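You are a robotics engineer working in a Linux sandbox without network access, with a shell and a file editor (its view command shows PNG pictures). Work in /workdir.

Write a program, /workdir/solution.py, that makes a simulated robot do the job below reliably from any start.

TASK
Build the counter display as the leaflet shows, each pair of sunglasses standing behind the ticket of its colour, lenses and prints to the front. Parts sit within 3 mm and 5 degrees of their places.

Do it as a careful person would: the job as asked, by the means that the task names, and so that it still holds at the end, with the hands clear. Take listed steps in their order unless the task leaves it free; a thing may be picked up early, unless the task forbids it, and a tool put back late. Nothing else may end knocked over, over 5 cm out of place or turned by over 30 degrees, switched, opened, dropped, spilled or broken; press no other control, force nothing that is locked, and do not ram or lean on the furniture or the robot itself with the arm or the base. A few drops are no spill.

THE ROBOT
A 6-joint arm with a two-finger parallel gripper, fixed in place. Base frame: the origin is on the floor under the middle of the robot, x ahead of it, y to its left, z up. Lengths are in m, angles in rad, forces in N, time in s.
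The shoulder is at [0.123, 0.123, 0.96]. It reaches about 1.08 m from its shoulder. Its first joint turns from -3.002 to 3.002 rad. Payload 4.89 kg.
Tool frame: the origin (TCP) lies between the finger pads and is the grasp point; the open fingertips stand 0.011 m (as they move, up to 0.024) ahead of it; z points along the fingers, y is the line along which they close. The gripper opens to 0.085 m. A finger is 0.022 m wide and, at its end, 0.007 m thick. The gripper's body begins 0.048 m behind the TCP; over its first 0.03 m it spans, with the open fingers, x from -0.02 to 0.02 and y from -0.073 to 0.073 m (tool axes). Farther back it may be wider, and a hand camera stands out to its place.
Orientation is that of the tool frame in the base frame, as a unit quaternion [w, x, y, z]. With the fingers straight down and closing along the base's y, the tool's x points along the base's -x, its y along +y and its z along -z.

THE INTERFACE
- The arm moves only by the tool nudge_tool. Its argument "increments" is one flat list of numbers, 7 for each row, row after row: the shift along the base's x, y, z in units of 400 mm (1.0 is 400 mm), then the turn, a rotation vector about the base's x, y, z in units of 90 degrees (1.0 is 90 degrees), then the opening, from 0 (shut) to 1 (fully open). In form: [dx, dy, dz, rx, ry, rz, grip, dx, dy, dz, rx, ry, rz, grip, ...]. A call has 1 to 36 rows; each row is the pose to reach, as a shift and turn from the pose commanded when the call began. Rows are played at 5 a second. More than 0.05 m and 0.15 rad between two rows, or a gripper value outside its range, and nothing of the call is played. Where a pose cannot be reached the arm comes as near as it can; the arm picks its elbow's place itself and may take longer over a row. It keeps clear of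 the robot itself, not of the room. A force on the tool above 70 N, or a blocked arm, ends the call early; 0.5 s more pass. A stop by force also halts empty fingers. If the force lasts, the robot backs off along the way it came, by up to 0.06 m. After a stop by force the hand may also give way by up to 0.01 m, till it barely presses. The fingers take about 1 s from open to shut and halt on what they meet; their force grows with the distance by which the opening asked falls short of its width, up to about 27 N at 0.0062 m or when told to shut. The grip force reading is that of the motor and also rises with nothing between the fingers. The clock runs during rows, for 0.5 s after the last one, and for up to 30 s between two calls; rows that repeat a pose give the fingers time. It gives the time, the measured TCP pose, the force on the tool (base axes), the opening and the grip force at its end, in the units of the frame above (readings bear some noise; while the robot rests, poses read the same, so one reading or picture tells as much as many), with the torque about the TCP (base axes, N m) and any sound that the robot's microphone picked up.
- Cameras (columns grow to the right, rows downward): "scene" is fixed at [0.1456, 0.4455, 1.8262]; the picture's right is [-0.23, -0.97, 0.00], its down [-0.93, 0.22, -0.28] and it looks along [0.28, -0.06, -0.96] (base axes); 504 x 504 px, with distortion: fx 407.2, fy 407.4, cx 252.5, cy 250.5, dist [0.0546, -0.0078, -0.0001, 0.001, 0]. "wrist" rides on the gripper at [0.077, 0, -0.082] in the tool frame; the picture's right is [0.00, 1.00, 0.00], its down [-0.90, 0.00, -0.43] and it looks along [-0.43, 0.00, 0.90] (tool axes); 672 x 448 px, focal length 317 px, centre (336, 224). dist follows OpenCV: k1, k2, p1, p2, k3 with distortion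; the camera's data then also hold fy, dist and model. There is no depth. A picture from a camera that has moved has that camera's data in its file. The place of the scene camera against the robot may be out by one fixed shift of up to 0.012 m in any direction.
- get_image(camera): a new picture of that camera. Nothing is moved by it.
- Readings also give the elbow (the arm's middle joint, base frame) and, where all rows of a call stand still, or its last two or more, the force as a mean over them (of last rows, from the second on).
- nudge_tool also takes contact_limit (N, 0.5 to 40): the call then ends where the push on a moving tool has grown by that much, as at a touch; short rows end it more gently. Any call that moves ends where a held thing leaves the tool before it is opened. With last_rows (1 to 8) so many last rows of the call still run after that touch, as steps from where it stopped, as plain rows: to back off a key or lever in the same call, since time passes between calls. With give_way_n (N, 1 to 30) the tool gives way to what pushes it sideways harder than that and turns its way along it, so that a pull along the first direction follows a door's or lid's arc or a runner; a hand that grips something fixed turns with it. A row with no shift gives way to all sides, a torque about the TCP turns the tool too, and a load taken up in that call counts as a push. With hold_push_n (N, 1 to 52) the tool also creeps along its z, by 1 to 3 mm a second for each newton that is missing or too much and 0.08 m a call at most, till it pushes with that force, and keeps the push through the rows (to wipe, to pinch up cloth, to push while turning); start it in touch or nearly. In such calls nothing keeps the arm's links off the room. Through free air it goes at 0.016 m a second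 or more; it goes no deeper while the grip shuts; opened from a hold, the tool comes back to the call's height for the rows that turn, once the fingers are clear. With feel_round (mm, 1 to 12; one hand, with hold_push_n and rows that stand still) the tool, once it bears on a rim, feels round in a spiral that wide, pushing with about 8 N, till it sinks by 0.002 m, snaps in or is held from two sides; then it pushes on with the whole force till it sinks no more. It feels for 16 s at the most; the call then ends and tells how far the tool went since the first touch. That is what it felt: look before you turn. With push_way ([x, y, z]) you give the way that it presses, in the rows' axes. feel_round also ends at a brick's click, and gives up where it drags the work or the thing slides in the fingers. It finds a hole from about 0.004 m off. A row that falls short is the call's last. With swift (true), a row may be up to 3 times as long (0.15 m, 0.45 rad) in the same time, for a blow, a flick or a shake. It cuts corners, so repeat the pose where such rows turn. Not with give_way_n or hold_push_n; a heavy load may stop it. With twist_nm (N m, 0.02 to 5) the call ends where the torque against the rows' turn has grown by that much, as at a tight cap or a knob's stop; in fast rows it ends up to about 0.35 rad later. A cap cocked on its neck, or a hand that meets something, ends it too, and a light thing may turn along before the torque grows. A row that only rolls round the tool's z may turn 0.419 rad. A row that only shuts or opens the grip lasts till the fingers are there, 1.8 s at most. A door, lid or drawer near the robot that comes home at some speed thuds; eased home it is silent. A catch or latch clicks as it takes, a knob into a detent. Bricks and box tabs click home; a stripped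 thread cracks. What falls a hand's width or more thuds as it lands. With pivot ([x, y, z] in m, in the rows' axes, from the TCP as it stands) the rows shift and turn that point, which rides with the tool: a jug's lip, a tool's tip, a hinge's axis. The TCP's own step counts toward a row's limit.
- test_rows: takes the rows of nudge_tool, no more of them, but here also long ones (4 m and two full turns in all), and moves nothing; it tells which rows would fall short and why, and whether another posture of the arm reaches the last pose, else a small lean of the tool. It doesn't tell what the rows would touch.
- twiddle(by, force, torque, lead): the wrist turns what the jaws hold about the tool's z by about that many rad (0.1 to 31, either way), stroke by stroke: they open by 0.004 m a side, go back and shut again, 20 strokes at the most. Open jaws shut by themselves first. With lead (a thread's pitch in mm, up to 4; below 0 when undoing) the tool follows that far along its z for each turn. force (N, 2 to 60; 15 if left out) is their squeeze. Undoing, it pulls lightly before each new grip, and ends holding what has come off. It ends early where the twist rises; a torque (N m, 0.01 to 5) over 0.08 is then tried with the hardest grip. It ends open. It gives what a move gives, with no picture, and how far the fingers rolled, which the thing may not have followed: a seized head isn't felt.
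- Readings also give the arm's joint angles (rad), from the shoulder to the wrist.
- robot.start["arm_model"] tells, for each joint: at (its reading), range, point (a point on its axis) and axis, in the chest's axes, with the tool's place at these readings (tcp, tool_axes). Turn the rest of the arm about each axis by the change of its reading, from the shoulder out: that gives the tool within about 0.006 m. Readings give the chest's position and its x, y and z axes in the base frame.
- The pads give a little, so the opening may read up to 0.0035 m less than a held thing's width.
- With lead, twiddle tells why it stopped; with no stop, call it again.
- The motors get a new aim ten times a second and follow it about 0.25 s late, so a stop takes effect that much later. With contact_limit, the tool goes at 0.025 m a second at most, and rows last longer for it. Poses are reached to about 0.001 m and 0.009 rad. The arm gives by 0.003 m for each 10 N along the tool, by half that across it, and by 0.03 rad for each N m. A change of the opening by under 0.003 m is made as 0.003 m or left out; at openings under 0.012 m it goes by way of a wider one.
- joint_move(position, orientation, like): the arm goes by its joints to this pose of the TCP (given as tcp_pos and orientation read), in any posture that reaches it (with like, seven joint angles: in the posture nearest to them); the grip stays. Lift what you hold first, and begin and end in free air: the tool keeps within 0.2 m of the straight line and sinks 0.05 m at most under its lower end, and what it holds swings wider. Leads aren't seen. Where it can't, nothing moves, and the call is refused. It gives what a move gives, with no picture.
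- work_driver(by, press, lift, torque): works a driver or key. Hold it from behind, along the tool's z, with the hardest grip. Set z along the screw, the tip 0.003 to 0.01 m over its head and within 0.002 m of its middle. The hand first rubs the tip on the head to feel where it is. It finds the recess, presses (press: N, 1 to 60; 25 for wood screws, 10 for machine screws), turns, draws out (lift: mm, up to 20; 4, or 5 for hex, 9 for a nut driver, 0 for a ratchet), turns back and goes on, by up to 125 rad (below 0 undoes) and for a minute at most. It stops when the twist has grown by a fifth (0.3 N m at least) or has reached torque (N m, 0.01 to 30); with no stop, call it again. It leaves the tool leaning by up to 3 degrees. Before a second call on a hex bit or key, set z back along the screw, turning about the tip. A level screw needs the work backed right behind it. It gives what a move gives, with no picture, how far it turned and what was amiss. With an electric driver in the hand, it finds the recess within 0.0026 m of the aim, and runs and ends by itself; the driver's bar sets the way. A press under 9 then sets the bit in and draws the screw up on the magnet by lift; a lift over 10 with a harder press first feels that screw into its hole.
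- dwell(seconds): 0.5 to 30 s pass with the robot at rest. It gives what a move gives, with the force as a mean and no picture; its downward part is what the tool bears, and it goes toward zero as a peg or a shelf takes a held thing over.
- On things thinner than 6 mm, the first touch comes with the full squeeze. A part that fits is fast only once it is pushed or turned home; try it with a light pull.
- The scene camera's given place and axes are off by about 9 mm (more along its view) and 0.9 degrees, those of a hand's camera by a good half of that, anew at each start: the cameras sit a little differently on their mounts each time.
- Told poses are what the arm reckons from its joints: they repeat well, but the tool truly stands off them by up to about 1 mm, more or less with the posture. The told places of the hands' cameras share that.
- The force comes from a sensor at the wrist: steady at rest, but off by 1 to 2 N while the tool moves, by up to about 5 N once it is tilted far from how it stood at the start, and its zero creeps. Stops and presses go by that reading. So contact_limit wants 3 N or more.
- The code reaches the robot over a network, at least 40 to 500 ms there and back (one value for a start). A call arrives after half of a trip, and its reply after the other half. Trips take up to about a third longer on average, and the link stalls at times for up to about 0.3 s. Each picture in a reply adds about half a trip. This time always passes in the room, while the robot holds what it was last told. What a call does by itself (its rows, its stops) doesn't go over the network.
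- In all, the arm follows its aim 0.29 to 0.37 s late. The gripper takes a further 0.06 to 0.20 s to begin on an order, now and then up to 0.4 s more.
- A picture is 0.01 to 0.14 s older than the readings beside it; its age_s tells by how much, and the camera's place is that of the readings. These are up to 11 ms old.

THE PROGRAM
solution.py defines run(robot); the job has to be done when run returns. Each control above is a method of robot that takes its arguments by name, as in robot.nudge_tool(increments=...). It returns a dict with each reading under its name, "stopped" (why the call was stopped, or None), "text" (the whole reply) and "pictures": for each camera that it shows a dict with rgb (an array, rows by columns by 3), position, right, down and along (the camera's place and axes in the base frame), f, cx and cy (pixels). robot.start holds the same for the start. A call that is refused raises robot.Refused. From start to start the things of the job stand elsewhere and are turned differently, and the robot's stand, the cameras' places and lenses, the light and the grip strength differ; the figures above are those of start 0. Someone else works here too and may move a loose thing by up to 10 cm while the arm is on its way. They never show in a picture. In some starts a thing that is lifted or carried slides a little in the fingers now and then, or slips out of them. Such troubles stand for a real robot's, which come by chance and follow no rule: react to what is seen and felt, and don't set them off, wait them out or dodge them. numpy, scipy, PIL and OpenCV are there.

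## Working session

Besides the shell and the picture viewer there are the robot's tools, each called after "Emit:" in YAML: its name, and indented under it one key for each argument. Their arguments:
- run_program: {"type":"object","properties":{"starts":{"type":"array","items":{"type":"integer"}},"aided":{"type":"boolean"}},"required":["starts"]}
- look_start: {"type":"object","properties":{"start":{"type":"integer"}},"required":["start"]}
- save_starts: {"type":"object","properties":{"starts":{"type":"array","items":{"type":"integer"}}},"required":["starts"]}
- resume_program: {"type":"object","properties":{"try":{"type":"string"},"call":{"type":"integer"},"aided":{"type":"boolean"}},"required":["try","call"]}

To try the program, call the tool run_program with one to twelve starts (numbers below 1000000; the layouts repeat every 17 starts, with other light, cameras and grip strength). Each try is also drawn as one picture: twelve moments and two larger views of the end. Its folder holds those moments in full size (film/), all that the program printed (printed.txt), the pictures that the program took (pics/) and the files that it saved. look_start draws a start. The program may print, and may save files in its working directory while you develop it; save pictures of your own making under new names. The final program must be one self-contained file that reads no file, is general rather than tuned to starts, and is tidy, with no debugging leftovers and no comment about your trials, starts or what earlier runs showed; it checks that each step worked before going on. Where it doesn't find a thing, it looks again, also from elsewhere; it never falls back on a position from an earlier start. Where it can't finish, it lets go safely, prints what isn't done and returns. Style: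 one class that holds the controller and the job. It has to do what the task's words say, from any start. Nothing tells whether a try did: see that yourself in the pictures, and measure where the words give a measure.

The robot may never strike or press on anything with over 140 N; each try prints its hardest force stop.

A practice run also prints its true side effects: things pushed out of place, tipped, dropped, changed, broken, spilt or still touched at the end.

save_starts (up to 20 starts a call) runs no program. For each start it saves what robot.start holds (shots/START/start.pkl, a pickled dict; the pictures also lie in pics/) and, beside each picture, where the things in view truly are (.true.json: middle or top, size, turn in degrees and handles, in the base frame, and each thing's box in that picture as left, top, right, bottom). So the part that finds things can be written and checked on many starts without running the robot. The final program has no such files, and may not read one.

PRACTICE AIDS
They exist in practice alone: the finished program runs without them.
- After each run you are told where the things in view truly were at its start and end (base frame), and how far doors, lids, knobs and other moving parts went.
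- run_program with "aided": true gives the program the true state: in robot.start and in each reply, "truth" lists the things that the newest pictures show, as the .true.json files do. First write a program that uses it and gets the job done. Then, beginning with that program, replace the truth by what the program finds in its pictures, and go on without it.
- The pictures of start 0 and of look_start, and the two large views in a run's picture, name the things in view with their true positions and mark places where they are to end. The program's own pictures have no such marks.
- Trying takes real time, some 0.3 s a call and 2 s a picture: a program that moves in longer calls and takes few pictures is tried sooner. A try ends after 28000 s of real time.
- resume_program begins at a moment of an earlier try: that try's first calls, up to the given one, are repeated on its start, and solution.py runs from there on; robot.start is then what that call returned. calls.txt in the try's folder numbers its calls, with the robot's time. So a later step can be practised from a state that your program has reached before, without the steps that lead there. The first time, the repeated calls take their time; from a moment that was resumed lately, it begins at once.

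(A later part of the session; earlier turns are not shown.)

Emit:
run_program:
  starts: [59,60,61,62,63,64,65,66,67]
  aided: true

```text
start 59: the program ran to its end; ended at 1083 s after 539 calls; force stops 0; side effects: none; picture: runs/022_start59/film.png
truly, at the start (base frame, m): display base middle [0.503, 0.61, 0.751], turned -39.0 degrees; short post middle [0.642, 0.199, 0.763], turned -84.0 degrees; display cradle middle [0.158, 0.661, 0.751], turned -49.0 degrees; blue ticket middle [0.373, 0.398, 0.757], turned -47.0 degrees; blue sunglasses middle [0.707, 0.374, 0.764], turned -48.0 degrees; short post middle [0.508, 0.401, 0.763], turned -69.0 degrees; display cradle middle [0.211, 0.731, 0.751], turned -49.0 degrees; yellow ticket middle [0.332, 0.442, 0.757], turned -47.0 degrees; yellow sunglasses middle [0.823, 0.453, 0.764], turned -40.0 degrees; tall post middle [0.843, 0.233, 0.794], turned -40.0 degrees; display cradle middle [0.281, 0.806, 0.751], turned -44.0 degrees; pink ticket middle [0.291, 0.486, 0.757], turned -47.0 degrees; pink sunglasses middle [0.559, 0.267, 0.764], turned 160.0 degrees; tall post middle [0.876, 0.271, 0.794], turned -40.0 degrees; display cradle middle [0.392, 0.893, 0.751], turned 74.0 degrees; green ticket middle [0.413, 0.353, 0.757], turned -47.0 degrees
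truly, at the end (base frame, m): display base middle [0.503, 0.61, 0.751], turned -39.0 degrees; display cradle middle [0.53, 0.509, 0.793], turned -39.0 degrees; blue ticket middle [0.386, 0.601, 0.809], turned -39.0 degrees; blue sunglasses middle [0.402, 0.622, 0.822], turned -41.0 degrees; display cradle middle [0.576, 0.565, 0.843], turned -39.0 degrees; yellow ticket middle [0.518, 0.494, 0.809], turned -39.0 degrees; yellow sunglasses middle [0.534, 0.514, 0.822], turned -41.0 degrees; tall post middle [0.447, 0.676, 0.794], turned -40.0 degrees; display cradle middle [0.399, 0.616, 0.793], turned -39.0 degrees; pink ticket middle [0.432, 0.656, 0.859], turned -39.0 degrees; pink sunglasses middle [0.447, 0.676, 0.872], turned -40.0 degrees; tall post middle [0.579, 0.569, 0.794], turned 51.0 degrees; display cradle middle [0.444, 0.672, 0.843], turned -39.0 degrees; green ticket middle [0.564, 0.55, 0.859], turned -40.0 degrees; green sunglasses middle [0.58, 0.57, 0.872], turned -39.0 degrees; grooved upright middle [0.491, 0.715, 0.829], turned -39.0 degrees

start 60: the program ran to its end; ended at 1172 s after 558 calls; force stops 0; side effects: none; picture: runs/022_start60/film.png
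truly, at the start (base frame, m): display base middle [0.552, 0.587, 0.751], turned -48.0 degrees; short post middle [0.942, 0.313, 0.763], turned -117.0 degrees; display cradle middle [0.202, 0.607, 0.751], turned 132.0 degrees; blue ticket middle [0.392, 0.375, 0.757], turned -45.0 degrees; blue sunglasses middle [0.688, 0.342, 0.764], turned -58.0 degrees; short post middle [0.994, 0.278, 0.763], turned -79.0 degrees; display cradle middle [0.233, 0.697, 0.751], turned -40.0 degrees; yellow ticket middle [0.349, 0.417, 0.757], turned -45.0 degrees; yellow sunglasses middle [0.806, 0.418, 0.764], turned -73.0 degrees; tall post middle [0.781, 0.18, 0.794], turned -45.0 degrees; display cradle middle [0.306, 0.742, 0.751], turned -48.0 degrees; pink ticket middle [0.307, 0.459, 0.757], turned -45.0 degrees; pink sunglasses middle [0.589, 0.217, 0.764], turned 159.0 degrees; tall post middle [0.817, 0.216, 0.794], turned -45.0 degrees; display cradle middle [0.384, 0.823, 0.751], turned 100.0 degrees; green ticket middle [0.435, 0.333, 0.757], turned -45.0 degrees
truly, at the end (base frame, m): display base middle [0.552, 0.587, 0.751], turned -48.0 degrees; display cradle middle [0.503, 0.657, 0.843], turned -48.0 degrees; blue ticket middle [0.433, 0.595, 0.808], turned -48.0 degrees; blue sunglasses middle [0.452, 0.612, 0.822], turned -50.0 degrees; display cradle middle [0.449, 0.608, 0.793], turned -48.0 degrees; yellow ticket middle [0.548, 0.469, 0.809], turned -48.0 degrees; yellow sunglasses middle [0.567, 0.487, 0.822], turned -49.0 degrees; tall post middle [0.508, 0.661, 0.794], turned -48.0 degrees; display cradle middle [0.616, 0.53, 0.843], turned -48.0 degrees; pink ticket middle [0.488, 0.644, 0.859], turned -49.0 degrees; pink sunglasses middle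 [0.508, 0.661, 0.872], turned -51.0 degrees; tall post middle [0.621, 0.534, 0.794], turned 42.0 degrees; display cradle middle [0.562, 0.482, 0.793], turned -48.0 degrees; green ticket middle [0.602, 0.517, 0.859], turned -48.0 degrees; green sunglasses middle [0.622, 0.533, 0.872], turned -48.0 degrees; grooved upright middle [0.558, 0.692, 0.829], turned 132.0 degrees

start 61: the program ran to its end; ended at 884 s after 555 calls; force stops 0; side effects: none; picture: runs/022_start61/film.png
truly, at the start (base frame, m): display base middle [0.543, 0.598, 0.751], turned -39.0 degrees; short post middle [0.818, 0.159, 0.763], turned -46.0 degrees; display cradle middle [0.109, 0.665, 0.751], turned -51.0 degrees; blue ticket middle [0.327, 0.468, 0.757], turned -46.0 degrees; blue sunglasses middle [0.72, 0.357, 0.764], turned -36.0 degrees; short post middle [0.88, 0.328, 0.763], turned 59.0 degrees; display cradle middle [0.201, 0.724, 0.751], turned -50.0 degrees; yellow ticket middle [0.285, 0.511, 0.757], turned -46.0 degrees; yellow sunglasses middle [0.808, 0.476, 0.764], turned -68.0 degrees; tall post middle [0.716, 0.184, 0.794], turned -43.0 degrees; display cradle middle [0.319, 0.786, 0.751], turned -64.0 degrees; pink ticket middle [0.243, 0.554, 0.757], turned -46.0 degrees; pink sunglasses middle [0.539, 0.254, 0.764], turned 124.0 degrees; tall post middle [0.751, 0.22, 0.794], turned -43.0 degrees; display cradle middle [0.385, 0.886, 0.751], turned 134.0 degrees; green ticket middle [0.369, 0.425, 0.757], turned -46.0 degrees
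truly, at the end (base frame, m): display base middle [0.544, 0.6, 0.751], turned -39.0 degrees; short post middle [0.443, 0.61, 0.769], turned -40.0 degrees; display cradle middle [0.109, 0.665, 0.751], turned -51.0 degrees; blue ticket middle [0.327, 0.468, 0.757], turned -46.0 degrees; blue sunglasses middle [0.72, 0.357, 0.764], turned -36.0 degrees; short post middle [0.574, 0.503, 0.769], turned 50.0 degrees; display cradle middle [0.201, 0.724, 0.751], turned -50.0 degrees; yellow ticket middle [0.285, 0.511, 0.757], turned -46.0 degrees; yellow sunglasses middle [0.808, 0.476, 0.764], turned -68.0 degrees; tall post middle [0.488, 0.666, 0.794], turned -40.0 degrees; display cradle middle [0.319, 0.786, 0.751], turned -64.0 degrees; pink ticket middle [0.243, 0.554, 0.757], turned -46.0 degrees; pink sunglasses middle [0.539, 0.254, 0.764], turned 124.0 degrees; tall post middle [0.619, 0.558, 0.794], turned -129.0 degrees; display cradle middle [0.385, 0.886, 0.751], turned 134.0 degrees; green ticket middle [0.369, 0.425, 0.757], turned -46.0 degrees
Not done: cradle  the cradle was not found again
Not done: cradle  the cradle was not found again
Not done: cradle  the cradle was not found again
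Not done: cradle  the cradle was not found again
Not done: ticket blue 
Not done: ticket yellow 
Not done: ticket pink 
Not done: ticket green 
Not done: sunglasses blue 
Not done: sunglasses yellow 
Not done: sunglasses pink 
Not done: sunglasses green

start 62: the program ran to its end; ended at 1378 s after 708 calls; force stops 0; side effects: none; picture: runs/022_start62/film.png
truly, at the start (base frame, m): display base middle [0.532, 0.659, 0.751], turned 140.0 degrees; short post middle [0.841, 0.193, 0.763], turned -2.0 degrees; display cradle middle [0.223, 0.644, 0.751], turned -58.0 degrees; blue ticket middle [0.39, 0.454, 0.757], turned -47.0 degrees; blue sunglasses middle [0.738, 0.391, 0.764], turned -48.0 degrees; short post middle [0.883, 0.527, 0.763], turned 107.0 degrees; display cradle middle [0.238, 0.761, 0.751], turned -45.0 degrees; yellow ticket middle [0.349, 0.498, 0.757], turned -47.0 degrees; yellow sunglasses middle [0.766, 0.468, 0.764], turned 120.0 degrees; tall post middle [0.765, 0.236, 0.794], turned -43.0 degrees; display cradle middle [0.299, 0.823, 0.751], turned -45.0 degrees; pink ticket middle [0.308, 0.542, 0.757], turned -47.0 degrees; pink sunglasses middle [0.58, 0.319, 0.764], turned 127.0 degrees; tall post middle [0.8, 0.273, 0.794], turned -43.0 degrees; display cradle middle [0.389, 0.918, 0.751], turned 117.0 degrees; green ticket middle [0.431, 0.41, 0.757], turned -47.0 degrees
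truly, at the end (base frame, m): display base middle [0.532, 0.659, 0.751], turned 140.0 degrees; display cradle middle [0.507, 0.761, 0.793], turned 140.0 degrees; blue ticket middle [0.65, 0.665, 0.809], turned 139.0 degrees; blue sunglasses middle [0.633, 0.646, 0.822], turned 138.0 degrees; display cradle middle [0.59, 0.596, 0.843], turned 140.0 degrees; yellow ticket middle [0.349, 0.499, 0.757], turned -47.0 degrees; yellow sunglasses middle [0.502, 0.757, 0.822], turned 137.0 degrees; tall post middle [0.586, 0.592, 0.794], turned 50.0 degrees; display cradle middle [0.461, 0.706, 0.843], turned 139.0 degrees; pink ticket middle [0.602, 0.611, 0.859], turned 140.0 degrees; pink sunglasses middle [0.586, 0.592, 0.872], turned 138.0 degrees; display cradle middle [0.637, 0.651, 0.793], turned 140.0 degrees; green ticket middle [0.474, 0.72, 0.859], turned 139.0 degrees; green sunglasses middle [0.709, 0.309, 0.753], turned 15.0 degrees; grooved upright middle [0.542, 0.554, 0.829], turned 140.0 degrees; grooved upright middle [0.427, 0.651, 0.829], turned -40.0 degrees
Not done: ticket yellow no grasp was found for the ticket
Not done: sunglasses green the sunglasses was not found again

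start 63: the program ran to its end; ended at 1081 s after 552 calls; force stops 0; side effects: none; picture: runs/022_start63/film.png
truly, at the start (base frame, m): display base middle [0.437, 0.607, 0.751], turned -47.0 degrees; short post middle [0.763, 0.182, 0.763], turned -108.0 degrees; display cradle middle [0.051, 0.692, 0.751], turned -52.0 degrees; blue ticket middle [0.278, 0.445, 0.757], turned -43.0 degrees; blue sunglasses middle [0.596, 0.369, 0.764], turned -22.0 degrees; short post middle [0.444, 0.393, 0.763], turned -118.0 degrees; display cradle middle [0.129, 0.742, 0.751], turned -49.0 degrees; yellow ticket middle [0.234, 0.486, 0.757], turned -43.0 degrees; yellow sunglasses middle [0.703, 0.435, 0.764], turned -23.0 degrees; tall post middle [0.665, 0.219, 0.794], turned -46.0 degrees; display cradle middle [0.193, 0.787, 0.751], turned -45.0 degrees; pink ticket middle [0.19, 0.527, 0.757], turned -43.0 degrees; pink sunglasses middle [0.399, 0.307, 0.764], turned 93.0 degrees; tall post middle [0.7, 0.254, 0.794], turned -46.0 degrees; display cradle middle [0.275, 0.844, 0.751], turned 115.0 degrees; green ticket middle [0.322, 0.405, 0.757], turned -43.0 degrees
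truly, at the end (base frame, m): display base middle [0.437, 0.607, 0.751], turned -47.0 degrees; display cradle middle [0.502, 0.552, 0.843], turned -47.0 degrees; blue ticket middle [0.32, 0.614, 0.809], turned -48.0 degrees; blue sunglasses middle [0.338, 0.631, 0.822], turned -47.0 degrees; display cradle middle [0.334, 0.627, 0.793], turned -47.0 degrees; yellow ticket middle [0.435, 0.49, 0.809], turned -47.0 degrees; yellow sunglasses middle [0.455, 0.508, 0.822], turned -48.0 degrees; tall post middle [0.391, 0.68, 0.794], turned -47.0 degrees; display cradle middle [0.386, 0.677, 0.843], turned -47.0 degrees; pink ticket middle [0.372, 0.663, 0.859], turned -47.0 degrees; pink sunglasses middle [0.392, 0.679, 0.872], turned -47.0 degrees; tall post middle [0.506, 0.556, 0.794], turned 43.0 degrees; display cradle middle [0.45, 0.504, 0.793], turned -47.0 degrees; green ticket middle [0.488, 0.538, 0.859], turned -47.0 degrees; green sunglasses middle [0.507, 0.557, 0.872], turned -47.0 degrees; grooved upright middle [0.44, 0.713, 0.829], turned 133.0 degrees

start 64: the program ran to its end; ended at 1009 s after 534 calls; force stops 0; side effects: none; picture: runs/022_start64/film.png
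truly, at the start (base frame, m): display base middle [0.477, 0.572, 0.751], turned -48.0 degrees; short post middle [0.739, 0.068, 0.763], turned 55.0 degrees; display cradle middle [0.083, 0.643, 0.751], turned 117.0 degrees; blue ticket middle [0.298, 0.389, 0.757], turned -42.0 degrees; blue sunglasses middle [0.621, 0.315, 0.764], turned -43.0 degrees; short post middle [0.564, 0.157, 0.763], turned -75.0 degrees; display cradle middle [0.167, 0.69, 0.751], turned -45.0 degrees; yellow ticket middle [0.254, 0.429, 0.757], turned -42.0 degrees; yellow sunglasses middle [0.672, 0.397, 0.764], turned -85.0 degrees; tall post middle [0.742, 0.208, 0.794], turned -37.0 degrees; display cradle middle [0.232, 0.772, 0.751], turned -28.0 degrees; pink ticket middle [0.209, 0.469, 0.757], turned -42.0 degrees; pink sunglasses middle [0.511, 0.242, 0.764], turned -13.0 degrees; tall post middle [0.772, 0.248, 0.794], turned -37.0 degrees; display cradle middle [0.395, 0.892, 0.751], turned 12.0 degrees; green ticket middle [0.343, 0.348, 0.757], turned -42.0 degrees
truly, at the end (base frame, m): display base middle [0.477, 0.572, 0.751], turned -48.0 degrees; display cradle middle [0.375, 0.594, 0.793], turned -48.0 degrees; blue ticket middle [0.313, 0.445, 0.752], turned -44.0 degrees; blue sunglasses middle [0.38, 0.598, 0.822], turned -47.0 degrees; display cradle middle [0.489, 0.468, 0.793], turned -48.0 degrees; yellow ticket middle [0.474, 0.455, 0.809], turned -48.0 degrees; yellow sunglasses middle [0.494, 0.472, 0.822], turned -48.0 degrees; tall post middle [0.692, 0.242, 0.748], turned 150.0 degrees; display cradle middle [0.232, 0.772, 0.751], turned -28.0 degrees; pink ticket middle [0.209, 0.469, 0.757], turned -42.0 degrees; pink sunglasses middle [0.511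, 0.242, 0.764], turned -13.0 degrees; tall post middle [0.772, 0.248, 0.794], turned -38.0 degrees; display cradle middle [0.395, 0.892, 0.751], turned 12.0 degrees; green ticket middle [0.343, 0.348, 0.757], turned -42.0 degrees; green sunglasses middle [0.6, 0.269, 0.764], turned -47.0 degrees; grooved upright middle [0.481, 0.677, 0.829], turned 133.0 degrees
Not done: tall post  the tall post was not found again
Not done: tall post  the tall post was not found again
Not done: cradle  
Not done: cradle  
Not done: ticket blue the ticket was not found again
Not done: ticket pink 
Not done: ticket green 
Not done: sunglasses pink 
Not done: sunglasses green

start 65: the program ran to its end; ended at 1778 s after 891 calls; force stops 0; side effects: none; picture: runs/022_start65/film.png
truly, at the start (base frame, m): display base middle [0.531, 0.53, 0.751], turned -46.0 degrees; short post middle [0.527, 0.288, 0.763], turned -130.0 degrees; display cradle middle [0.173, 0.561, 0.751], turned -37.0 degrees; blue ticket middle [0.371, 0.369, 0.757], turned -38.0 degrees; blue sunglasses middle [0.696, 0.298, 0.764], turned -26.0 degrees; short post middle [0.868, 0.197, 0.763], turned -109.0 degrees; display cradle middle [0.237, 0.634, 0.751], turned -47.0 degrees; yellow ticket middle [0.324, 0.406, 0.757], turned -38.0 degrees; yellow sunglasses middle [0.822, 0.433, 0.764], turned -73.0 degrees; tall post middle [0.754, 0.165, 0.794], turned -44.0 degrees; display cradle middle [0.297, 0.731, 0.751], turned -53.0 degrees; pink ticket middle [0.277, 0.444, 0.757], turned -38.0 degrees; pink sunglasses middle [0.569, 0.142, 0.764], turned -63.0 degrees; tall post middle [0.789, 0.201, 0.794], turned -44.0 degrees; display cradle middle [0.313, 0.832,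 0.751], turned 138.0 degrees; green ticket middle [0.418, 0.332, 0.757], turned -38.0 degrees
truly, at the end (base frame, m): display base middle [0.531, 0.53, 0.751], turned -46.0 degrees; display cradle middle [0.478, 0.598, 0.843], turned -46.0 degrees; blue sunglasses middle [0.432, 0.552, 0.822], turned -47.0 degrees; display cradle middle [0.546, 0.426, 0.793], turned -46.0 degrees; yellow ticket middle [0.532, 0.413, 0.809], turned -46.0 degrees; yellow sunglasses middle [0.55, 0.431, 0.822], turned -46.0 degrees; tall post middle [0.483, 0.602, 0.794], turned -46.0 degrees; display cradle middle [0.427, 0.548, 0.793], turned -46.0 degrees; pink ticket middle [0.465, 0.584, 0.859], turned -46.0 degrees; pink sunglasses middle [0.483, 0.601, 0.872], turned -46.0 degrees; tall post middle [0.602, 0.48, 0.794], turned 44.0 degrees; display cradle middle [0.598, 0.476, 0.843], turned -46.0 degrees; green ticket middle [0.583, 0.463, 0.859], turned -46.0 degrees; green sunglasses middle [0.603, 0.48, 0.872], turned -46.0 degrees; grooved upright middle [0.531, 0.635, 0.829], turned 135.0 degrees; grooved upright middle [0.636, 0.528, 0.829], turned 134.0 degrees
Not done: header  no grasp was found for the header

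start 66: the program ran to its end; ended at 1251 s after 568 calls; force stops 0; side effects: none; picture: runs/022_start66/film.png
truly, at the start (base frame, m): display base middle [0.45, 0.611, 0.751], turned -46.0 degrees; short post middle [0.822, 0.219, 0.763], turned -115.0 degrees; display cradle middle [0.081, 0.673, 0.751], turned -43.0 degrees; blue ticket middle [0.3, 0.418, 0.757], turned -48.0 degrees; blue sunglasses middle [0.577, 0.363, 0.764], turned -41.0 degrees; short post middle [0.483, 0.387, 0.763], turned -14.0 degrees; display cradle middle [0.128, 0.738, 0.751], turned -44.0 degrees; yellow ticket middle [0.26, 0.463, 0.757], turned -48.0 degrees; yellow sunglasses middle [0.676, 0.391, 0.764], turned -53.0 degrees; tall post middle [0.687, 0.229, 0.794], turned -47.0 degrees; display cradle middle [0.203, 0.784, 0.751], turned -52.0 degrees; pink ticket middle [0.22, 0.508, 0.757], turned -48.0 degrees; pink sunglasses middle [0.528, 0.238, 0.764], turned -37.0 degrees; tall post middle [0.723, 0.263, 0.794], turned -47.0 degrees; display cradle middle [0.322, 0.974, 0.751], turned -133.0 degrees; green ticket middle [0.34, 0.374, 0.757], turned -48.0 degrees
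truly, at the end (base frame, m): display base middle [0.45, 0.611, 0.751], turned -46.0 degrees; display cradle middle [0.347, 0.63, 0.793], turned -46.0 degrees; blue ticket middle [0.333, 0.616, 0.809], turned -46.0 degrees; blue sunglasses middle [0.351, 0.635, 0.822], turned -47.0 degrees; display cradle middle [0.465, 0.507, 0.793], turned -46.0 degrees; yellow ticket middle [0.451, 0.493, 0.809], turned -46.0 degrees; yellow sunglasses middle [0.469, 0.512, 0.822], turned -47.0 degrees; tall post middle [0.403, 0.684, 0.794], turned -46.0 degrees; display cradle middle [0.398, 0.68, 0.843], turned -46.0 degrees; pink ticket middle [0.384, 0.666, 0.859], turned -46.0 degrees; pink sunglasses middle [0.403, 0.684, 0.872], turned -48.0 degrees; tall post middle [0.521, 0.561, 0.794], turned 44.0 degrees; display cradle middle [0.517, 0.557, 0.843], turned -45.0 degrees; green ticket middle [0.503, 0.543, 0.859], turned -45.0 degrees; green sunglasses middle [0.521, 0.561, 0.872], turned -45.0 degrees; grooved upright middle [0.451, 0.717, 0.829], turned 134.0 degrees

start 67: the program ran to its end; ended at 982 s after 510 calls; force stops 0; side effects: none; picture: runs/022_start67/film.png
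truly, at the start (base frame, m): display base middle [0.599, 0.517, 0.751], turned -43.0 degrees; short post middle [0.571, 0.264, 0.763], turned 147.0 degrees; display cradle middle [0.177, 0.605, 0.751], turned -56.0 degrees; blue ticket middle [0.446, 0.334, 0.757], turned -42.0 degrees; blue sunglasses middle [0.782, 0.287, 0.764], turned -32.0 degrees; short post middle [0.96, 0.367, 0.763], turned 149.0 degrees; display cradle middle [0.284, 0.625, 0.751], turned -39.0 degrees; yellow ticket middle [0.401, 0.374, 0.757], turned -42.0 degrees; yellow sunglasses middle [0.879, 0.436, 0.764], turned -51.0 degrees; tall post middle [0.894, 0.21, 0.794], turned -42.0 degrees; display cradle middle [0.341, 0.713, 0.751], turned -37.0 degrees; pink ticket middle [0.356, 0.414, 0.757], turned -42.0 degrees; pink sunglasses middle [0.614, 0.15, 0.764], turned -52.0 degrees; tall post middle [0.927, 0.248, 0.794], turned -42.0 degrees; display cradle middle [0.458, 0.778, 0.751], turned 124.0 degrees; green ticket middle [0.491, 0.294, 0.757], turned -42.0 degrees
truly, at the end (base frame, m): display base middle [0.599, 0.517, 0.751], turned -43.0 degrees; display cradle middle [0.668, 0.466, 0.843], turned -43.0 degrees; blue ticket middle [0.482, 0.516, 0.809], turned -43.0 degrees; blue sunglasses middle [0.498, 0.535, 0.822], turned -44.0 degrees; short post middle [0.96, 0.367, 0.763], turned 149.0 degrees; display cradle middle [0.284, 0.625, 0.751], turned -39.0 degrees; yellow ticket middle [0.401, 0.374, 0.757], turned -42.0 degrees; yellow sunglasses middle [0.879, 0.436, 0.764], turned -51.0 degrees; tall post middle [0.548, 0.587, 0.794], turned -43.0 degrees; display cradle middle [0.495, 0.531, 0.793], turned -43.0 degrees; pink ticket middle [0.53, 0.568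, 0.859], turned -43.0 degrees; pink sunglasses middle [0.548, 0.587, 0.872], turned -45.0 degrees; tall post middle [0.672, 0.47, 0.794], turned 47.0 degrees; display cradle middle [0.544, 0.583, 0.843], turned -43.0 degrees; green ticket middle [0.654, 0.452, 0.859], turned -43.0 degrees; green sunglasses middle [0.672, 0.471, 0.872], turned -43.0 degrees
Not done: short post  the short post was not found again
Not done: cradle  
Not done: ticket yellow 
Not done: sunglasses yellow
```

```bash
cd /workdir; python3 sm.py 022 | cut -c1-380
```

```text
== 022_start59 
  #503 sunglasses green ins 2 | #532 NOTE final ticket blue [-85.0 -81.5]
  #532 ticket blue ins  | #539 NOTE recover ((0.92 0.52 base [-2.43 -4.98 0.03] 0.14) (0.89 0.53 base [-1.74 -3.62 -0.17] 3.83) (0.89 0.53 base [-1.74 -3.62 -0.17] 3.82))
  truth n=15 bad=0 
== 022_start60 
  #58 upright ins 1 | #60 moved? short post None 0.42 250 (5.55)
  #519 sunglasses green ins 1 | #551 NOTE final ticket blue [-85.0 -81.5]
  #551 ticket blue ins  | #558 NOTE recover ((0.89 0.52 base [-0.18 -1.74 0.28] 0.11) (0.85 0.54 base [0.14 0.54 -0.12] 5.38) (0.86 0.54 base [0.16 0.49 -0.11] 5.25))
  truth n=15 bad=0 
== 022_start61 t done: cradle  the cradle was not found again | Not done: cradle  the cradle was not found again | Not done: ticket blue  | Not done: ticket yellow  | Not done: ticket pink  | Not done: ticket green  | Not done: sunglasses blue  | Not done: sunglasses yellow  | Not done: sunglasses pink  | Not done: sunglasses green
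  #110 header ins 12 13 -0 | #154 slidJ x-0.2 z6.2 r1 g0.99
  #218 short post ins 0 | #230 slid x0.1 z2.3 r-0 g0.89
  #265 cradle ins  | #276 SETBACK the cradle left the fingers
  #276 cradle ins  | #283 NOTE recover ((0.17 0.18 base [2.99 56.3 -0.17] 0.39) (0.22 0.20 base [3.97 57.3 3.76] 2.69) (0.21 0.20 base [4.56 56.4 5.25] 0.58) (0.21 0.20 base [4.65 55.7 5.51] 0.99)) | #283 SETBACK the cradle was not found again
  #283 cradle ins  | #290 NOTE recover ((0.19 0.19 base [2.78 56.3 -0.11] 0.37) (0.20 0.20 base [4.33 57.0 3.75] 2.75) (0.21 0.19 base [4.37 56.4 5.21] 0.45) (0.23 0.20 base [4.27 56.8 5.18] 1.62)) | #290 SETBACK the cradle was not found again
  #290 cradle ins  | #297 NOTE recover ((0.17 0.19 base [2.51 56.6 0.02] 0.06) (0.19 0.20 base [3.53 57.1 1.31] 4.93) (0.19 0.20 base [3.89 57.1 2.75] 2.72) (0.19 0.20 base [3.61 57.4 1.77] 3.66)) | #297 SETBACK the cradle was not found again
  #297 cradle ins  | #304 NOTE recover ((0.17 0.18 base [2.01 56.1 0.04] 0.09) (0.22 0.20 base [2.42 60.5 -2.64] 6.97) (0.21 0.20 base [2.94 58.5 0.35] 4.67) (0.20 0.20 base [5.74 51.1 8.99] 9.85)) | #304 SETBACK the cradle was not found again
  #304 cradle ins  | #311 NOTE recover () | #311 SETBACK the cradle was not found again
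  #311 cradle ins  | #318 NOTE recover () | #318 SETBACK the cradle was not found again
  #318 cradle ins  | #325 NOTE recover () | #325 SETBACK the cradle was not found again
  #325 cradle ins  | #332 NOTE recover () | #332 SETBACK the cradle was not found again
  #332 cradle ins  | #339 NOTE recover () | #339 SETBACK the cradle was not found again
  #339 cradle ins  | #346 NOTE recover () | #346 SETBACK the cradle was not found again
  #346 cradle ins  | #353 NOTE recover () | #353 SETBACK the cradle was not found again
  #353 cradle ins  | #360 NOTE recover () | #360 SETBACK the cradle was not found again
  #360 cradle ins  | #367 NOTE recover () | #367 SETBACK the cradle was not found again
  #367 cradle ins  | #374 NOTE recover () | #374 SETBACK the cradle was not found again
  #374 cradle ins  | #381 NOTE recover () | #381 SETBACK the cradle was not found again
  #381 cradle ins  | #388 NOTE recover () | #388 SETBACK the cradle was not found again
  #388 cradle ins  | #395 NOTE recover () | #395 SETBACK the cradle was not found again
  #395 cradle ins  | #402 NOTE recover () | #402 SETBACK the cradle was not found again
  #402 cradle ins  | #409 NOTE recover () | #409 SETBACK the cradle was not found again | #415 NOTE final mirror None [0.00 74.0]
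  #415 cradle ins  | #422 NOTE recover ((0.17 0.19 base [2.27 56.7 -0.33] 0.10) (0.21 0.19 base [3.41 57.5 1.51] 5.55) (0.23 0.19 base [4.39 56.6 5.00] 0.86) (0.20 0.20 base [4.44 56.2 5.05] 0.17)) | #422 SETBACK the cradle was not found again
  #422 cradle ins  | #429 NOTE recover ((0.20 0.19 base [2.78 56.4 0.04] 0.69) (0.22 0.19 base [3.74 57.4 3.87] 2.35) (0.18 0.19 base [3.32 57.8 2.52] 1.28) (0.22 0.20 base [3.72 57.8 3.77] 2.76)) | #429 SETBACK the cradle was not found again
  #429 cradle ins  | #436 NOTE recover ((0.17 0.19 base [2.14 56.7 -0.43] 0.15) (0.23 0.20 base [2.24 60.3 -2.14] 5.41) (0.23 0.19 base [2.26 60.2 -2.17] 5.26) (0.21 0.20 base [5.34 53.1 8.84] 5.65)) | #436 SETBACK the cradle was not found again
  #436 cradle ins  | #443 NOTE recover ((0.20 0.18 base [2.54 56.4 -0.51] 0.47) (0.20 0.19 base [3.18 59.5 0.35] 5.19) (0.20 0.19 base [5.15 53.9 7.73] 4.41) (0.20 0.20 base [4.98 53.1 7.40] 6.52)) | #443 SETBACK the cradle was not found again
  #443 cradle ins  | #450 NOTE recover ((0.19 0.18 base [2.89 56.5 -0.14] 0.55) (0.21 0.19 base [3.88 56.7 3.24] 2.81) (0.24 0.19 base [3.96 58.0 3.36] 2.63) (0.21 0.19 base [5.28 54.2 8.16] 4.52)) | #450 SETBACK the cradle was not found again
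  #450 cradle ins  | #457 NOTE recover () | #457 SETBACK the cradle was not found again
  #457 cradle ins  | #464 NOTE recover () | #464 SETBACK the cradle was not found again
  #464 cradle ins  | #471 NOTE recover () | #471 SETBACK the cradle was not found again
  #471 cradle ins  | #478 NOTE recover () | #478 SETBACK the cradle was not found again
  #478 cradle ins  | #485 NOTE recover () | #485 SETBACK the cradle was not found again
  #485 cradle ins  | #492 NOTE recover () | #492 SETBACK the cradle was not found again
  #492 cradle ins  | #499 NOTE recover () | #499 SETBACK the cradle was not found again
  #499 cradle ins  | #506 NOTE recover () | #506 SETBACK the cradle was not found again
  #506 cradle ins  | #513 NOTE recover () | #513 SETBACK the cradle was not found again
  #513 cradle ins  | #520 NOTE recover () | #520 SETBACK the cradle was not found again
  #520 cradle ins  | #527 NOTE recover () | #527 SETBACK the cradle was not found again
  #527 cradle ins  | #534 NOTE recover () | #534 SETBACK the cradle was not found again
  #534 cradle ins  | #541 NOTE recover () | #541 SETBACK the cradle was not found again
  #541 cradle ins  | #548 NOTE recover () | #548 SETBACK the cradle was not found again
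  #548 cradle ins  | #555 NOTE recover () | #555 SETBACK the cradle was not found again
  truth n=13 bad=9 display cradle [-207.   65.  -42.] yaw-25 tilt0; blue ticket [  -1. -158.  -52.] yaw-7 tilt0; blue sunglasses [205. -22. -58.] yaw3 tilt0
== 022_start62 Not done: ticket yellow no grasp was found for the ticket | Not done: sunglasses green the sunglasses was not found again
  #58 upright ins 0 | #70 slid x0.2 z2.1 r-0 g0.64
  #136 tall post ins 0 | #146 slid x0.2 z18.0 r0 g0.89
  #185 short post ins  | #196 SETBACK the short post left the fingers
  #196 short post ins 0 | #203 NOTE recover ((0.80 0.48 None [6.86 -17.8 -0.30] 0.04))
  #249 cradle ins 0 | #259 travel 250 240 -7.06 [17.3 24.3]
  #276 cradle ins 1 | #286 travel 250 240 -8.70 [17.9 8.09] | #289 slid x0.1 z5.2 r0 g0.91
  #349 ticket blue ins 7 | #361 travel 250 240 -2.32 [18.3 14.9]
  #378 ticket yellow ins  | #390 travel 250 240 -14.6 [17.9 15.5] | #390 SETBACK no free way was found
  #396 ticket yellow ins  | #408 travel 250 240 -15.3 [17.4 15.5] | #408 SETBACK no free way was found
  #414 ticket yellow ins  | #426 travel 250 240 -14.8 [18.8 15.5] | #426 SETBACK no free way was found
  #432 ticket yellow ins  | #444 travel 250 240 -14.9 [18.4 15.5] | #444 SETBACK no free way was found
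  #450 ticket yellow ins  | #462 travel 250 240 -14.5 [18.4 15.5] | #462 SETBACK no free way was found
  #555 sunglasses yellow ins 1 | #567 slid x-1.2 z-0.6 r4 g0.50 | #578 placed sunglasses 1219 (0.61 0.47 [1.85 1.71 0.32] [0.06 -0.02 -2.20]) (0.62 0.47 [1.83 1.70 0.42] [0.13 -0.05 -2.28]) | #578 SETBACK the sunglasses does not sit right
  #578 sunglasses yellow ins  | #585 NOTE recover ((0.78 0.50 base [0.22 -0.23 -0.05] 0.34) (0.80 0.49 base [0.13 -0.02 0.09] 0.76) (0.80 0.50 base [0.14 -0.01 0.10] 0.76))
  #608 sunglasses green ins  | #619 SETBACK the sunglasses left the fingers
  #619 sunglasses green ins  | #626 NOTE recover () | #626 SETBACK the sunglasses was not found again
  #626 sunglasses green ins  | #633 NOTE recover () | #633 SETBACK the sunglasses was not found again
  #633 sunglasses green ins  | #640 NOTE recover () | #640 SETBACK the sunglasses was not found again
  #640 sunglasses green ins  | #647 NOTE recover () | #647 SETBACK the sunglasses was not found again
  #653 ticket yellow ins  | #657 SETBACK no grasp was found for the ticket
  #657 ticket yellow ins  | #661 SETBACK no grasp was found for the ticket
  #661 ticket yellow ins  | #665 SETBACK no grasp was found for the ticket
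  #665 ticket yellow ins  | #669 SETBACK no grasp was found for the ticket
  #669 ticket yellow ins  | #673 SETBACK no grasp was found for the ticket
  #673 sunglasses green ins  | #680 NOTE recover () | #680 SETBACK the sunglasses was not found again
  #680 sunglasses green ins  | #687 NOTE recover () | #687 SETBACK the sunglasses was not found again
  #687 sunglasses green ins  | #694 NOTE recover () | #694 SETBACK the sunglasses was not found again
  #694 sunglasses green ins  | #701 NOTE recover () | #701 SETBACK the sunglasses was not found again
  #701 sunglasses green ins  | #708 NOTE recover () | #708 SETBACK the sunglasses was not found again
  truth n=15 bad=1 yellow ticket [ -48.  250. -102.] yaw173 tilt0
== 022_start63 
  #433 sunglasses blue ins  | #437 SETBACK the sunglasses is no longer where it was
  #437 sunglasses blue ins  | #446 SETBACK the fingers did not get hold of the sunglasses
  truth n=15 bad=0 
== 022_start64 ot done: tall post  the tall post was not found again | Not done: tall post  the tall post was not found again | Not done: cradle   | Not done: cradle   | Not done: ticket blue the ticket was not found again | Not done: ticket pink  | Not done: ticket green  | Not done: sunglasses pink  | Not done: sunglasses green
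  #133 tall post ins  | #144 SETBACK the tall post left the fingers
  #144 tall post ins  | #151 NOTE recover ((0.23 0.20 post rack [-83.9 21.6 -0.04] 5.83) (0.12 0.15 post rack [-86.8 22.4 5.69] 10.0) (0.15 0.19 post rack [-85.9 21.5 -1.27] 8.02) (0.24 0.21 post rack [-83.8 21.4 1.22] 6.00) | #151 SETBACK the tall post was not found again
  #151 tall post ins  | #158 NOTE recover ((0.10 0.17 post rack [-85.8 23.3 0.20] 8.72) (0.21 0.26 post rack [-91.9 21.1 -0.82] 18.2) (0.25 0.21 post rack [-84.5 21.6 -1.50] 6.07) (0.14 0.16 post rack [-86.4 21.6 1.37] 9.32) | #158 SETBACK the tall post was not found again
  #158 tall post ins  | #165 NOTE recover ((0.23 0.20 post rack [-83.9 22.5 -0.09] 5.78) (0.19 0.26 post rack [-88.0 21.1 -3.17] 15.5) (0.17 0.25 post rack [-87.5 21.2 -4.02] 15.1) (0.15 0.17 post rack [-85.4 22.1 7.84] 9.24 | #165 SETBACK the tall post was not found again
  #165 tall post ins  | #172 NOTE recover ((0.24 0.22 post rack [-85.4 21.9 -0.35] 6.83) (0.25 0.22 post rack [-84.9 21.5 -5.34] 5.61) (0.20 0.21 post rack [-84.8 21.5 1.79] 7.35) (0.18 0.21 post rack [-84.7 21.2 2.59] 7.59) | #172 SETBACK the tall post was not found again
  #172 tall post ins  | #179 NOTE recover ((0.23 0.22 post rack [-85.3 22.4 0.15] 6.80) (0.19 0.25 post rack [-86.2 19.8 -6.67] 14.2) (0.17 0.17 post rack [-85.6 23.2 8.65] 9.38) (0.17 0.18 post rack [-85.4 22.2 9.99] 9.25)  | #179 SETBACK the tall post was not found again
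  #179 tall post ins  | #186 NOTE recover ((0.21 0.22 post rack [-85.5 23.1 0.23] 7.02) (0.21 0.21 post rack [-86.0 23.3 2.31] 7.72) (0.20 0.21 post rack [-85.7 22.7 4.17] 7.82) (0.16 0.17 post rack [-86.5 24.4 8.41] 10.2) ( | #186 SETBACK the tall post was not found again
  #186 tall post ins  | #193 NOTE recover ((0.22 0.22 post rack [-85.3 22.8 0.40] 6.90) (0.21 0.21 post rack [-85.7 22.3 0.69] 7.15) (0.15 0.25 post rack [-86.5 22.0 4.78] 16.1) (0.19 0.21 post rack [-86.5 22.7 -1.52] 7.59)  | #193 SETBACK the tall post was not found again
  #193 tall post ins  | #200 NOTE recover ((0.16 0.19 post rack [-85.7 22.9 -0.49] 7.77) (0.24 0.21 post rack [-84.6 21.5 -3.68] 5.79) (0.24 0.21 post rack [-85.4 21.8 -2.52] 6.51) (0.14 0.15 post rack [-85.8 21.5 5.70] 9.48 | #200 SETBACK the tall post was not found again
  #200 tall post ins  | #207 NOTE recover ((0.22 0.22 post rack [-85.6 23.0 0.05] 6.98) (0.18 0.20 post rack [-87.0 21.6 -3.98] 7.97) (0.20 0.20 post rack [-86.1 21.9 1.89] 7.95) (0.18 0.17 post rack [-85.4 22.1 8.84] 9.10)  | #207 SETBACK the tall post was not found again
  #207 short post ins 0 | #209 moved? tall post None 0.03 276 ()
  #301 ticket blue ins  | #314 SETBACK the ticket left the fingers
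  #314 ticket blue ins  | #321 NOTE recover ((0.00 0.00 base [-22.2 59.6 0.32] 0.06) (0.00 0.00 base [-30.4 43.2 -10.5] 30.7) (0.00 0.00 base [-30.3 43.6 -5.38] 30.8) (0.00 0.00 None [40.9 -66.3 -56.0] 0.06)) | #321 SETBACK the ticket was not found again
  #321 ticket blue ins  | #328 NOTE recover ((0.00 0.00 base [-22.4 59.5 -0.20] 0.16) (0.00 0.00 base [-29.7 43.7 -10.9] 30.1) (0.00 0.00 base [-29.3 44.5 -7.61] 29.2) (0.00 0.00 None [41.0 -66.3 -56.2] 0.05)) | #328 SETBACK the ticket was not found again
  #328 ticket blue ins  | #335 NOTE recover ((0.00 0.00 base [-22.2 59.1 0.09] 0.25) (0.00 0.00 base [-30.4 43.1 -10.4] 31.1) (0.00 0.00 base [-29.3 43.8 -6.09] 30.1) (0.00 0.00 None [40.8 -66.2 -55.7] 0.02)) | #335 SETBACK the ticket was not found again
  #335 ticket blue ins  | #342 NOTE recover ((0.00 0.00 base [-22.4 59.3 -0.07] 0.06) (0.00 0.00 base [-31.0 44.9 -10.6] 26.3) (0.00 0.00 base [-29.9 44.5 -7.33] 29.0) (0.00 0.00 None [40.9 -66.3 -56.0] 0.01)) | #342 SETBACK the ticket was not found again
  #342 ticket yellow ins 7 | #344 moved? ticket blue 0.31 214 (96.6)
  #367 sunglasses blue ins 2 | #369 moved? tall post None 0.10 264 ()
  #392 sunglasses yellow ins 3 | #422 NOTE final ticket yellow [85.0 -81.5]
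  #422 tall post ins  | #429 NOTE recover ((0.23 0.22 post rack [-85.2 22.1 0.10] 6.73) (0.18 0.24 post rack [-87.0 20.6 -9.36] 14.6) (0.13 0.15 post rack [-87.0 21.8 4.34] 10.2) (0.17 0.16 post rack [-85.8 22.4 7.10] 9.29)  | #429 SETBACK the tall post was not found again
  #429 tall post ins  | #436 NOTE recover ((0.21 0.22 post rack [-85.1 23.2 -0.01] 6.66) (0.22 0.24 post rack [-87.3 20.4 -9.53] 14.8) (0.16 0.16 post rack [-86.6 21.6 3.97] 9.63) (0.17 0.19 post rack [-84.6 22.4 7.19] 8.29) | #436 SETBACK the tall post was not found again
  #436 tall post ins  | #443 NOTE recover ((0.25 0.22 post rack [-84.9 23.1 0.29] 6.47) (0.23 0.20 post rack [-83.6 21.8 -4.41] 4.77) (0.14 0.15 post rack [-86.1 22.0 5.43] 9.48) (0.18 0.16 post rack [-85.3 23.2 9.89] 9.39)  | #443 SETBACK the tall post was not found again
  #443 tall post ins  | #450 NOTE recover ((0.14 0.16 post rack [-86.1 21.2 -0.22] 9.08) (0.22 0.27 post rack [-90.9 20.7 -5.07] 17.8) (0.12 0.17 post rack [-89.1 22.8 -1.90] 10.3) (0.17 0.25 post rack [-87.1 20.7 -4.16] 15. | #450 SETBACK the tall post was not found again
  #450 tall post ins  | #457 NOTE recover ((0.22 0.22 post rack [-85.4 21.9 -0.13] 6.90) (0.23 0.22 post rack [-85.0 22.2 -4.26] 5.75) (0.15 0.17 post rack [-87.7 22.8 1.72] 10.1) (0.17 0.24 post rack [-86.5 21.9 4.19] 15.2) | #457 SETBACK the tall post was not found again
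  #457 tall post ins  | #464 NOTE recover ((0.25 0.22 post rack [-84.5 22.0 0.36] 6.23) (0.24 0.21 post rack [-83.9 21.4 -3.98] 5.14) (0.14 0.17 post rack [-86.3 21.9 3.69] 9.24) (0.21 0.21 post rack [-84.9 21.3 4.69] 7.41)  | #464 SETBACK the tall post was not found again
  #464 tall post ins  | #471 NOTE recover ((0.25 0.22 post rack [-84.9 22.4 0.08] 6.66) (0.22 0.25 post rack [-89.5 19.4 -13.0] 15.8) (0.19 0.26 post rack [-88.3 20.3 -1.72] 15.9) (0.19 0.17 post rack [-85.1 24.1 9.52] 9.40) | #471 SETBACK the tall post was not found again
  #471 tall post ins  | #478 NOTE recover ((0.22 0.21 post rack [-85.0 22.6 -0.09] 6.32) (0.13 0.19 post rack [-86.1 20.9 -5.84] 8.08) (0.20 0.18 post rack [-85.0 22.1 8.83] 8.67) (0.17 0.16 post rack [-85.4 22.3 9.60] 9.25) | #478 SETBACK the tall post was not found again
  #478 tall post ins  | #485 NOTE recover ((0.21 0.21 post rack [-85.1 22.0 0.17] 6.90) (0.15 0.15 post rack [-87.5 22.1 1.67] 10.3) (0.19 0.25 post rack [-87.8 21.1 -3.46] 15.4) (0.17 0.23 post rack [-85.6 21.1 6.43] 15.1)  | #485 SETBACK the tall post was not found again
  #485 tall post ins  | #492 NOTE recover ((0.23 0.22 post rack [-85.1 22.4 -0.04] 6.72) (0.25 0.21 post rack [-84.7 21.6 -4.51] 5.59) (0.26 0.21 post rack [-84.7 21.3 -3.29] 5.99) (0.15 0.17 post rack [-87.5 22.5 3.55] 9.95 | #492 SETBACK the tall post was not found again
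  #492 ticket blue ins  | #499 NOTE recover ((0.00 0.00 ticket rack [25.6 -54.1 0.41] 26.0) (0.00 0.00 ticket rack [17.4 -72.7 -1.90] 54.0) (0.00 0.00 ticket rack [17.7 -72.5 1.58] 52.4) (0.00 0.00 None [-0.76 -0.12 -4.89] 0.0 | #499 SETBACK the ticket was not found again
  #499 ticket blue ins  | #506 NOTE recover ((0.00 0.00 ticket rack [25.9 -54.1 0.53] 25.6) (0.00 0.00 ticket rack [17.8 -72.6 -2.13] 52.4) (0.00 0.00 ticket rack [17.9 -72.9 1.70] 53.5) (0.00 0.00 None [-0.83 -0.13 -4.93] 0.0 | #506 SETBACK the ticket was not found again
  #506 ticket blue ins  | #513 NOTE recover ((0.00 0.00 ticket rack [25.8 -54.1 0.47] 25.7) (0.00 0.00 ticket rack [17.9 -72.6 -2.13] 52.4) (0.00 0.00 ticket rack [17.9 -73.0 1.75] 54.1) (0.00 0.00 None [-0.61 -0.19 -5.13] 0.0 | #513 SETBACK the ticket was not found again
  #513 ticket blue ins  | #520 NOTE recover ((0.00 0.00 ticket rack [25.7 -53.8 0.34] 25.6) (0.00 0.00 ticket rack [17.5 -72.9 -2.20] 54.1) (0.00 0.00 ticket rack [18.3 -71.9 1.35] 51.6) (0.00 0.00 None [-0.59 0.10 -5.31] 0.08 | #520 SETBACK the ticket was not found again
  #520 ticket blue ins  | #527 NOTE recover ((0.00 0.00 ticket rack [25.4 -53.9 0.36] 25.7) (0.00 0.00 ticket rack [17.1 -72.7 -1.93] 53.5) (0.00 0.00 ticket rack [17.9 -72.6 1.19] 52.3) (0.00 0.00 None [-0.65 0.06 -5.55] 0.10 | #527 SETBACK the ticket was not found again
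  #527 ticket yellow ins  | #534 NOTE recover ((0.85 0.40 base [0.14 0.23 0.45] 0.05) (0.74 0.35 base [0.07 6.69 0.90] 15.4) (0.79 0.34 base [2.51 6.52 1.83] 16.2))
  truth n=13 bad=7 display cradle [-228.   14.  -42.] yaw20 tilt0; blue ticket [  70. -125.  -57.] yaw4 tilt0; tall post [353. -14.   0.] yaw10 tilt0
== 022_start65 Not done: header  no grasp was found for the header
  #35 upright ins 19 -1 | #45 slid x0.0 z23.9 r-9 g0.49 | #58 slidJ x-1.0 z5.7 r8 g0.88
  #127 header ins  | #140 SETBACK the header left the fingers
  #140 header ins  | #147 NOTE recover ((0.26 0.26 base [1.37 47.8 0.02] 0.10) (0.29 0.31 base [3.50 58.2 -2.20] 20.5) (0.43 0.36 base [3.44 56.9 3.70] 13.1) (0.41 0.35 base [-5.41 55.0 11.7] 10.4)) | #147 SETBACK the header was not found again
  #147 header ins  | #154 NOTE recover ((0.25 0.26 base [0.91 47.3 0.02] 0.14) (0.46 0.36 base [2.09 56.2 4.07] 11.7) (0.42 0.34 base [0.22 57.8 0.88] 12.9) (0.41 0.34 base [-4.03 54.4 12.8] 10.9)) | #156 SETBACK the header is no longer where it was
  #156 header ins  | #163 NOTE recover ((0.27 0.26 base [-3.00 -4.85 0.15] 0.19) (0.44 0.35 base [-2.93 5.17 0.04] 11.9) (0.29 0.30 base [-1.31 6.14 -3.10] 14.4) (0.29 0.32 base [-9.21 5.05 0.30] 14.3)) | #163 SETBACK the header was not found again
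  #163 header ins  | #165 moved? header None 0.34 338 () | #167 moved? header None 0.37 336 () | #169 moved? header None 0.33 381 (211.8) | #173 SETBACK no grasp was found for the header
  #173 tall post ins -0 | #187 slid x-0.1 z2.3 r-0 g0.96
  #222 short post ins -0 | #236 slid x0.1 z1.7 r-0 g0.86
  #269 cradle ins 12 10 10 10 10 10 10 10 10 | #412 SETBACK the cradle did not go into its seat | #414 slid x0.0 z8.3 r-1 g0.94
  #417 cradle ins 7 6 7 6 6 1 | 
  #563 ticket blue ins  | #574 SETBACK the ticket left the fingers
  #574 ticket blue ins 6 | #581 NOTE recover ((0.89 0.53 ticket rack [-1.09 -1.31 -0.28] 12.1) (0.89 0.53 ticket rack [-1.53 -1.57 -0.74] 13.2) (0.89 0.53 ticket rack [-1.51 -1.56 -0.77] 13.2))
  #707 sunglasses yellow ins 2 | #731 placed sunglasses 1269 (0.69 0.46 [2.14 0.82 0.14] [0.09 0.08 -1.14]) (0.82 0.51 [3.78 0.76 0.26] [0.11 0.12 -1.14]) | #731 SETBACK the sunglasses does not sit right
  #731 sunglasses yellow ins 2 | #738 NOTE recover ((0.74 0.48 base [-0.20 0.41 -0.02] 0.49) (0.76 0.48 base [-0.03 0.67 0.30] 0.91) (0.76 0.48 base [-0.04 0.66 0.30] 0.93))
  #784 sunglasses green ins 2 | #798 slid x-1.3 z1.0 r-6 g0.66 | #808 placed sunglasses 1185 (0.83 0.51 [2.79 1.65 0.46] [-0.18 0.01 -1.45]) (0.84 0.53 [2.88 1.64 0.51] [-0.24 0.09 -1.43]) | #808 SETBACK the sunglasses does not sit right
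  #808 sunglasses green ins 2 | #815 NOTE recover ((0.79 0.51 base [-0.32 -0.49 0.74] 0.33) (0.78 0.50 base [-0.19 -0.71 1.17] 0.60) (0.78 0.50 base [-0.20 -0.71 1.17] 0.60)) | #841 NOTE final ticket blue [-85.0 -81.5] | #841 NOTE final ticket yellow [85.0 -81.5]
  #841 header ins  | #843 moved? header None 0.31 356 () | #845 moved? header None 0.28 358 () | #847 moved? header None 0.38 387 () | #849 moved? header None 0.42 356 (41.7) | #853 SETBACK no grasp was found for the header
  #853 header ins  | #859 SETBACK no grasp was found for the header
  #859 header ins  | #865 SETBACK no grasp was found for the header
  #865 header ins  | #871 SETBACK no grasp was found for the header
  #871 header ins  | #877 SETBACK no grasp was found for the header
  #877 ticket blue ins  | #884 NOTE recover ((0.84 0.51 base [0.66 0.30 0.11] 0.11) (0.79 0.49 base [1.58 5.26 0.65] 12.3) (0.82 0.49 base [0.04 5.50 0.31] 12.7))
  #884 ticket yellow ins  | #891 NOTE recover ((0.90 0.44 base [-0.57 0.20 -0.03] 0.21) (0.82 0.43 base [-0.73 6.34 0.25] 14.2) (0.81 0.42 base [-0.73 6.37 0.26] 14.3))
  truth n=15 bad=0 
== 022_start66 
  #492 sunglasses pink ins  | #496 SETBACK the sunglasses is no longer where it was
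  #496 sunglasses pink ins 2 | #498 moved? sunglasses pink 0.36 671 (70.9)
  #522 sunglasses green ins 2 | #554 NOTE final ticket blue [-85.0 -81.5] | #554 NOTE final ticket yellow [85.0 -81.5]
  #554 ticket blue ins  | #561 NOTE recover ((0.85 0.53 base [-0.84 -2.18 0.42] 0.07) (0.88 0.54 base [-0.55 -1.46 0.43] 1.88) (0.91 0.54 base [0.05 -0.88 0.77] 3.80))
  #561 ticket yellow ins  | #568 NOTE recover ((0.94 0.47 base [-0.22 0.61 0.09] 0.19) (0.77 0.44 base [-0.12 6.91 0.32] 14.9) (0.82 0.43 base [0.20 6.88 0.81] 15.2))
  truth n=15 bad=0 
== 022_start67 Not done: short post  the short post was not found again | Not done: cradle   | Not done: ticket yellow  | Not done: sunglasses yellow
  #200 short post ins  | #208 SETBACK the short post is no longer where it was
  #208 short post ins  | #216 SETBACK the short post is no longer where it was
  #216 short post ins  | #224 SETBACK the short post was not found
  #224 short post ins  | #231 NOTE recover ((0.22 0.32 post rack [-5.59 -0.75 0.69] 6.31) (0.30 0.32 post rack [-6.11 -0.53 -1.63] 4.92) (0.29 0.33 post rack [-5.07 1.11 -1.80] 3.72) (0.23 0.28 post rack [-4.19 -2.11 3.88] 6. | #231 SETBACK the short post was not found again
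  #231 short post ins  | #238 NOTE recover ((0.22 0.31 post rack [-6.01 -0.67 0.23] 7.43) (0.23 0.32 post rack [-7.61 0.23 -1.44] 7.65) (0.27 0.25 post rack [-19.4 -5.50 5.24] 28.6) (0.25 0.22 post rack [-21.2 4.56 6.51] 30.1 | #238 SETBACK the short post was not found again
  #435 sunglasses green ins 3 | #437 moved? short post None 0.13 182 () | #468 NOTE final ticket blue [-85.0 -81.5]
  #468 short post ins  | #475 NOTE recover ((0.22 0.32 post rack [-5.41 -1.53 0.04] 7.09) (0.22 0.25 post rack [-17.1 5.65 -0.24] 23.2) (0.24 0.26 post rack [-16.4 2.54 -0.32] 21.0) (0.26 0.21 post rack [-5.42 -7.48 7.61] 18. | #475 SETBACK the short post was not found again
  #475 short post ins  | #482 NOTE recover ((0.23 0.32 post rack [-5.27 -1.63 0.24] 7.04) (0.28 0.26 post rack [-19.0 -1.36 1.84] 25.8) (0.24 0.25 post rack [-18.2 -1.73 3.07] 24.6) (0.21 0.29 post rack [-5.58 -3.18 10.6] 9.6 | #482 SETBACK the short post was not found again
  #482 short post ins  | #489 NOTE recover ((0.23 0.31 post rack [-5.43 -1.55 0.35] 7.57) (0.24 0.25 post rack [-17.8 2.97 2.46] 25.0) (0.26 0.32 post rack [-7.05 0.44 -2.16] 6.72) (0.19 0.29 post rack [-6.34 0.22 11.4] 9.32) | #489 SETBACK the short post was not found again
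  #489 short post ins  | #496 NOTE recover ((0.22 0.31 post rack [-5.29 -0.24 -0.44] 6.14) (0.17 0.29 post rack [-8.02 -4.69 -10.2] 15.0) (0.23 0.33 post rack [-7.16 -1.61 -4.54] 6.31) (0.22 0.22 post rack [-14.9 8.71 9.28] 2 | #496 SETBACK the short post was not found again
  #496 short post ins  | #503 NOTE recover ((0.25 0.31 post rack [-5.26 -1.47 0.42] 7.03) (0.27 0.28 post rack [-19.6 6.22 1.83] 27.8) (0.23 0.25 post rack [-17.9 -0.60 2.26] 24.1) (0.26 0.29 post rack [-6.32 -2.22 3.17] 7.97 | #503 SETBACK the short post was not found again
  #503 ticket blue ins  | #510 NOTE recover ((0.79 0.48 base [-0.28 -3.26 0.20] 0.18) (0.75 0.43 base [1.91 3.93 -0.33] 16.8) (0.74 0.43 base [-0.68 3.33 0.82] 15.5))
  truth n=14 bad=3 short post [281. 192.  -6.] yaw12 tilt0; yellow ticket [  38. -158.  -52.] yaw1 tilt0; yellow sunglasses [ 175.  116. -108.] yaw-8 tilt0
```

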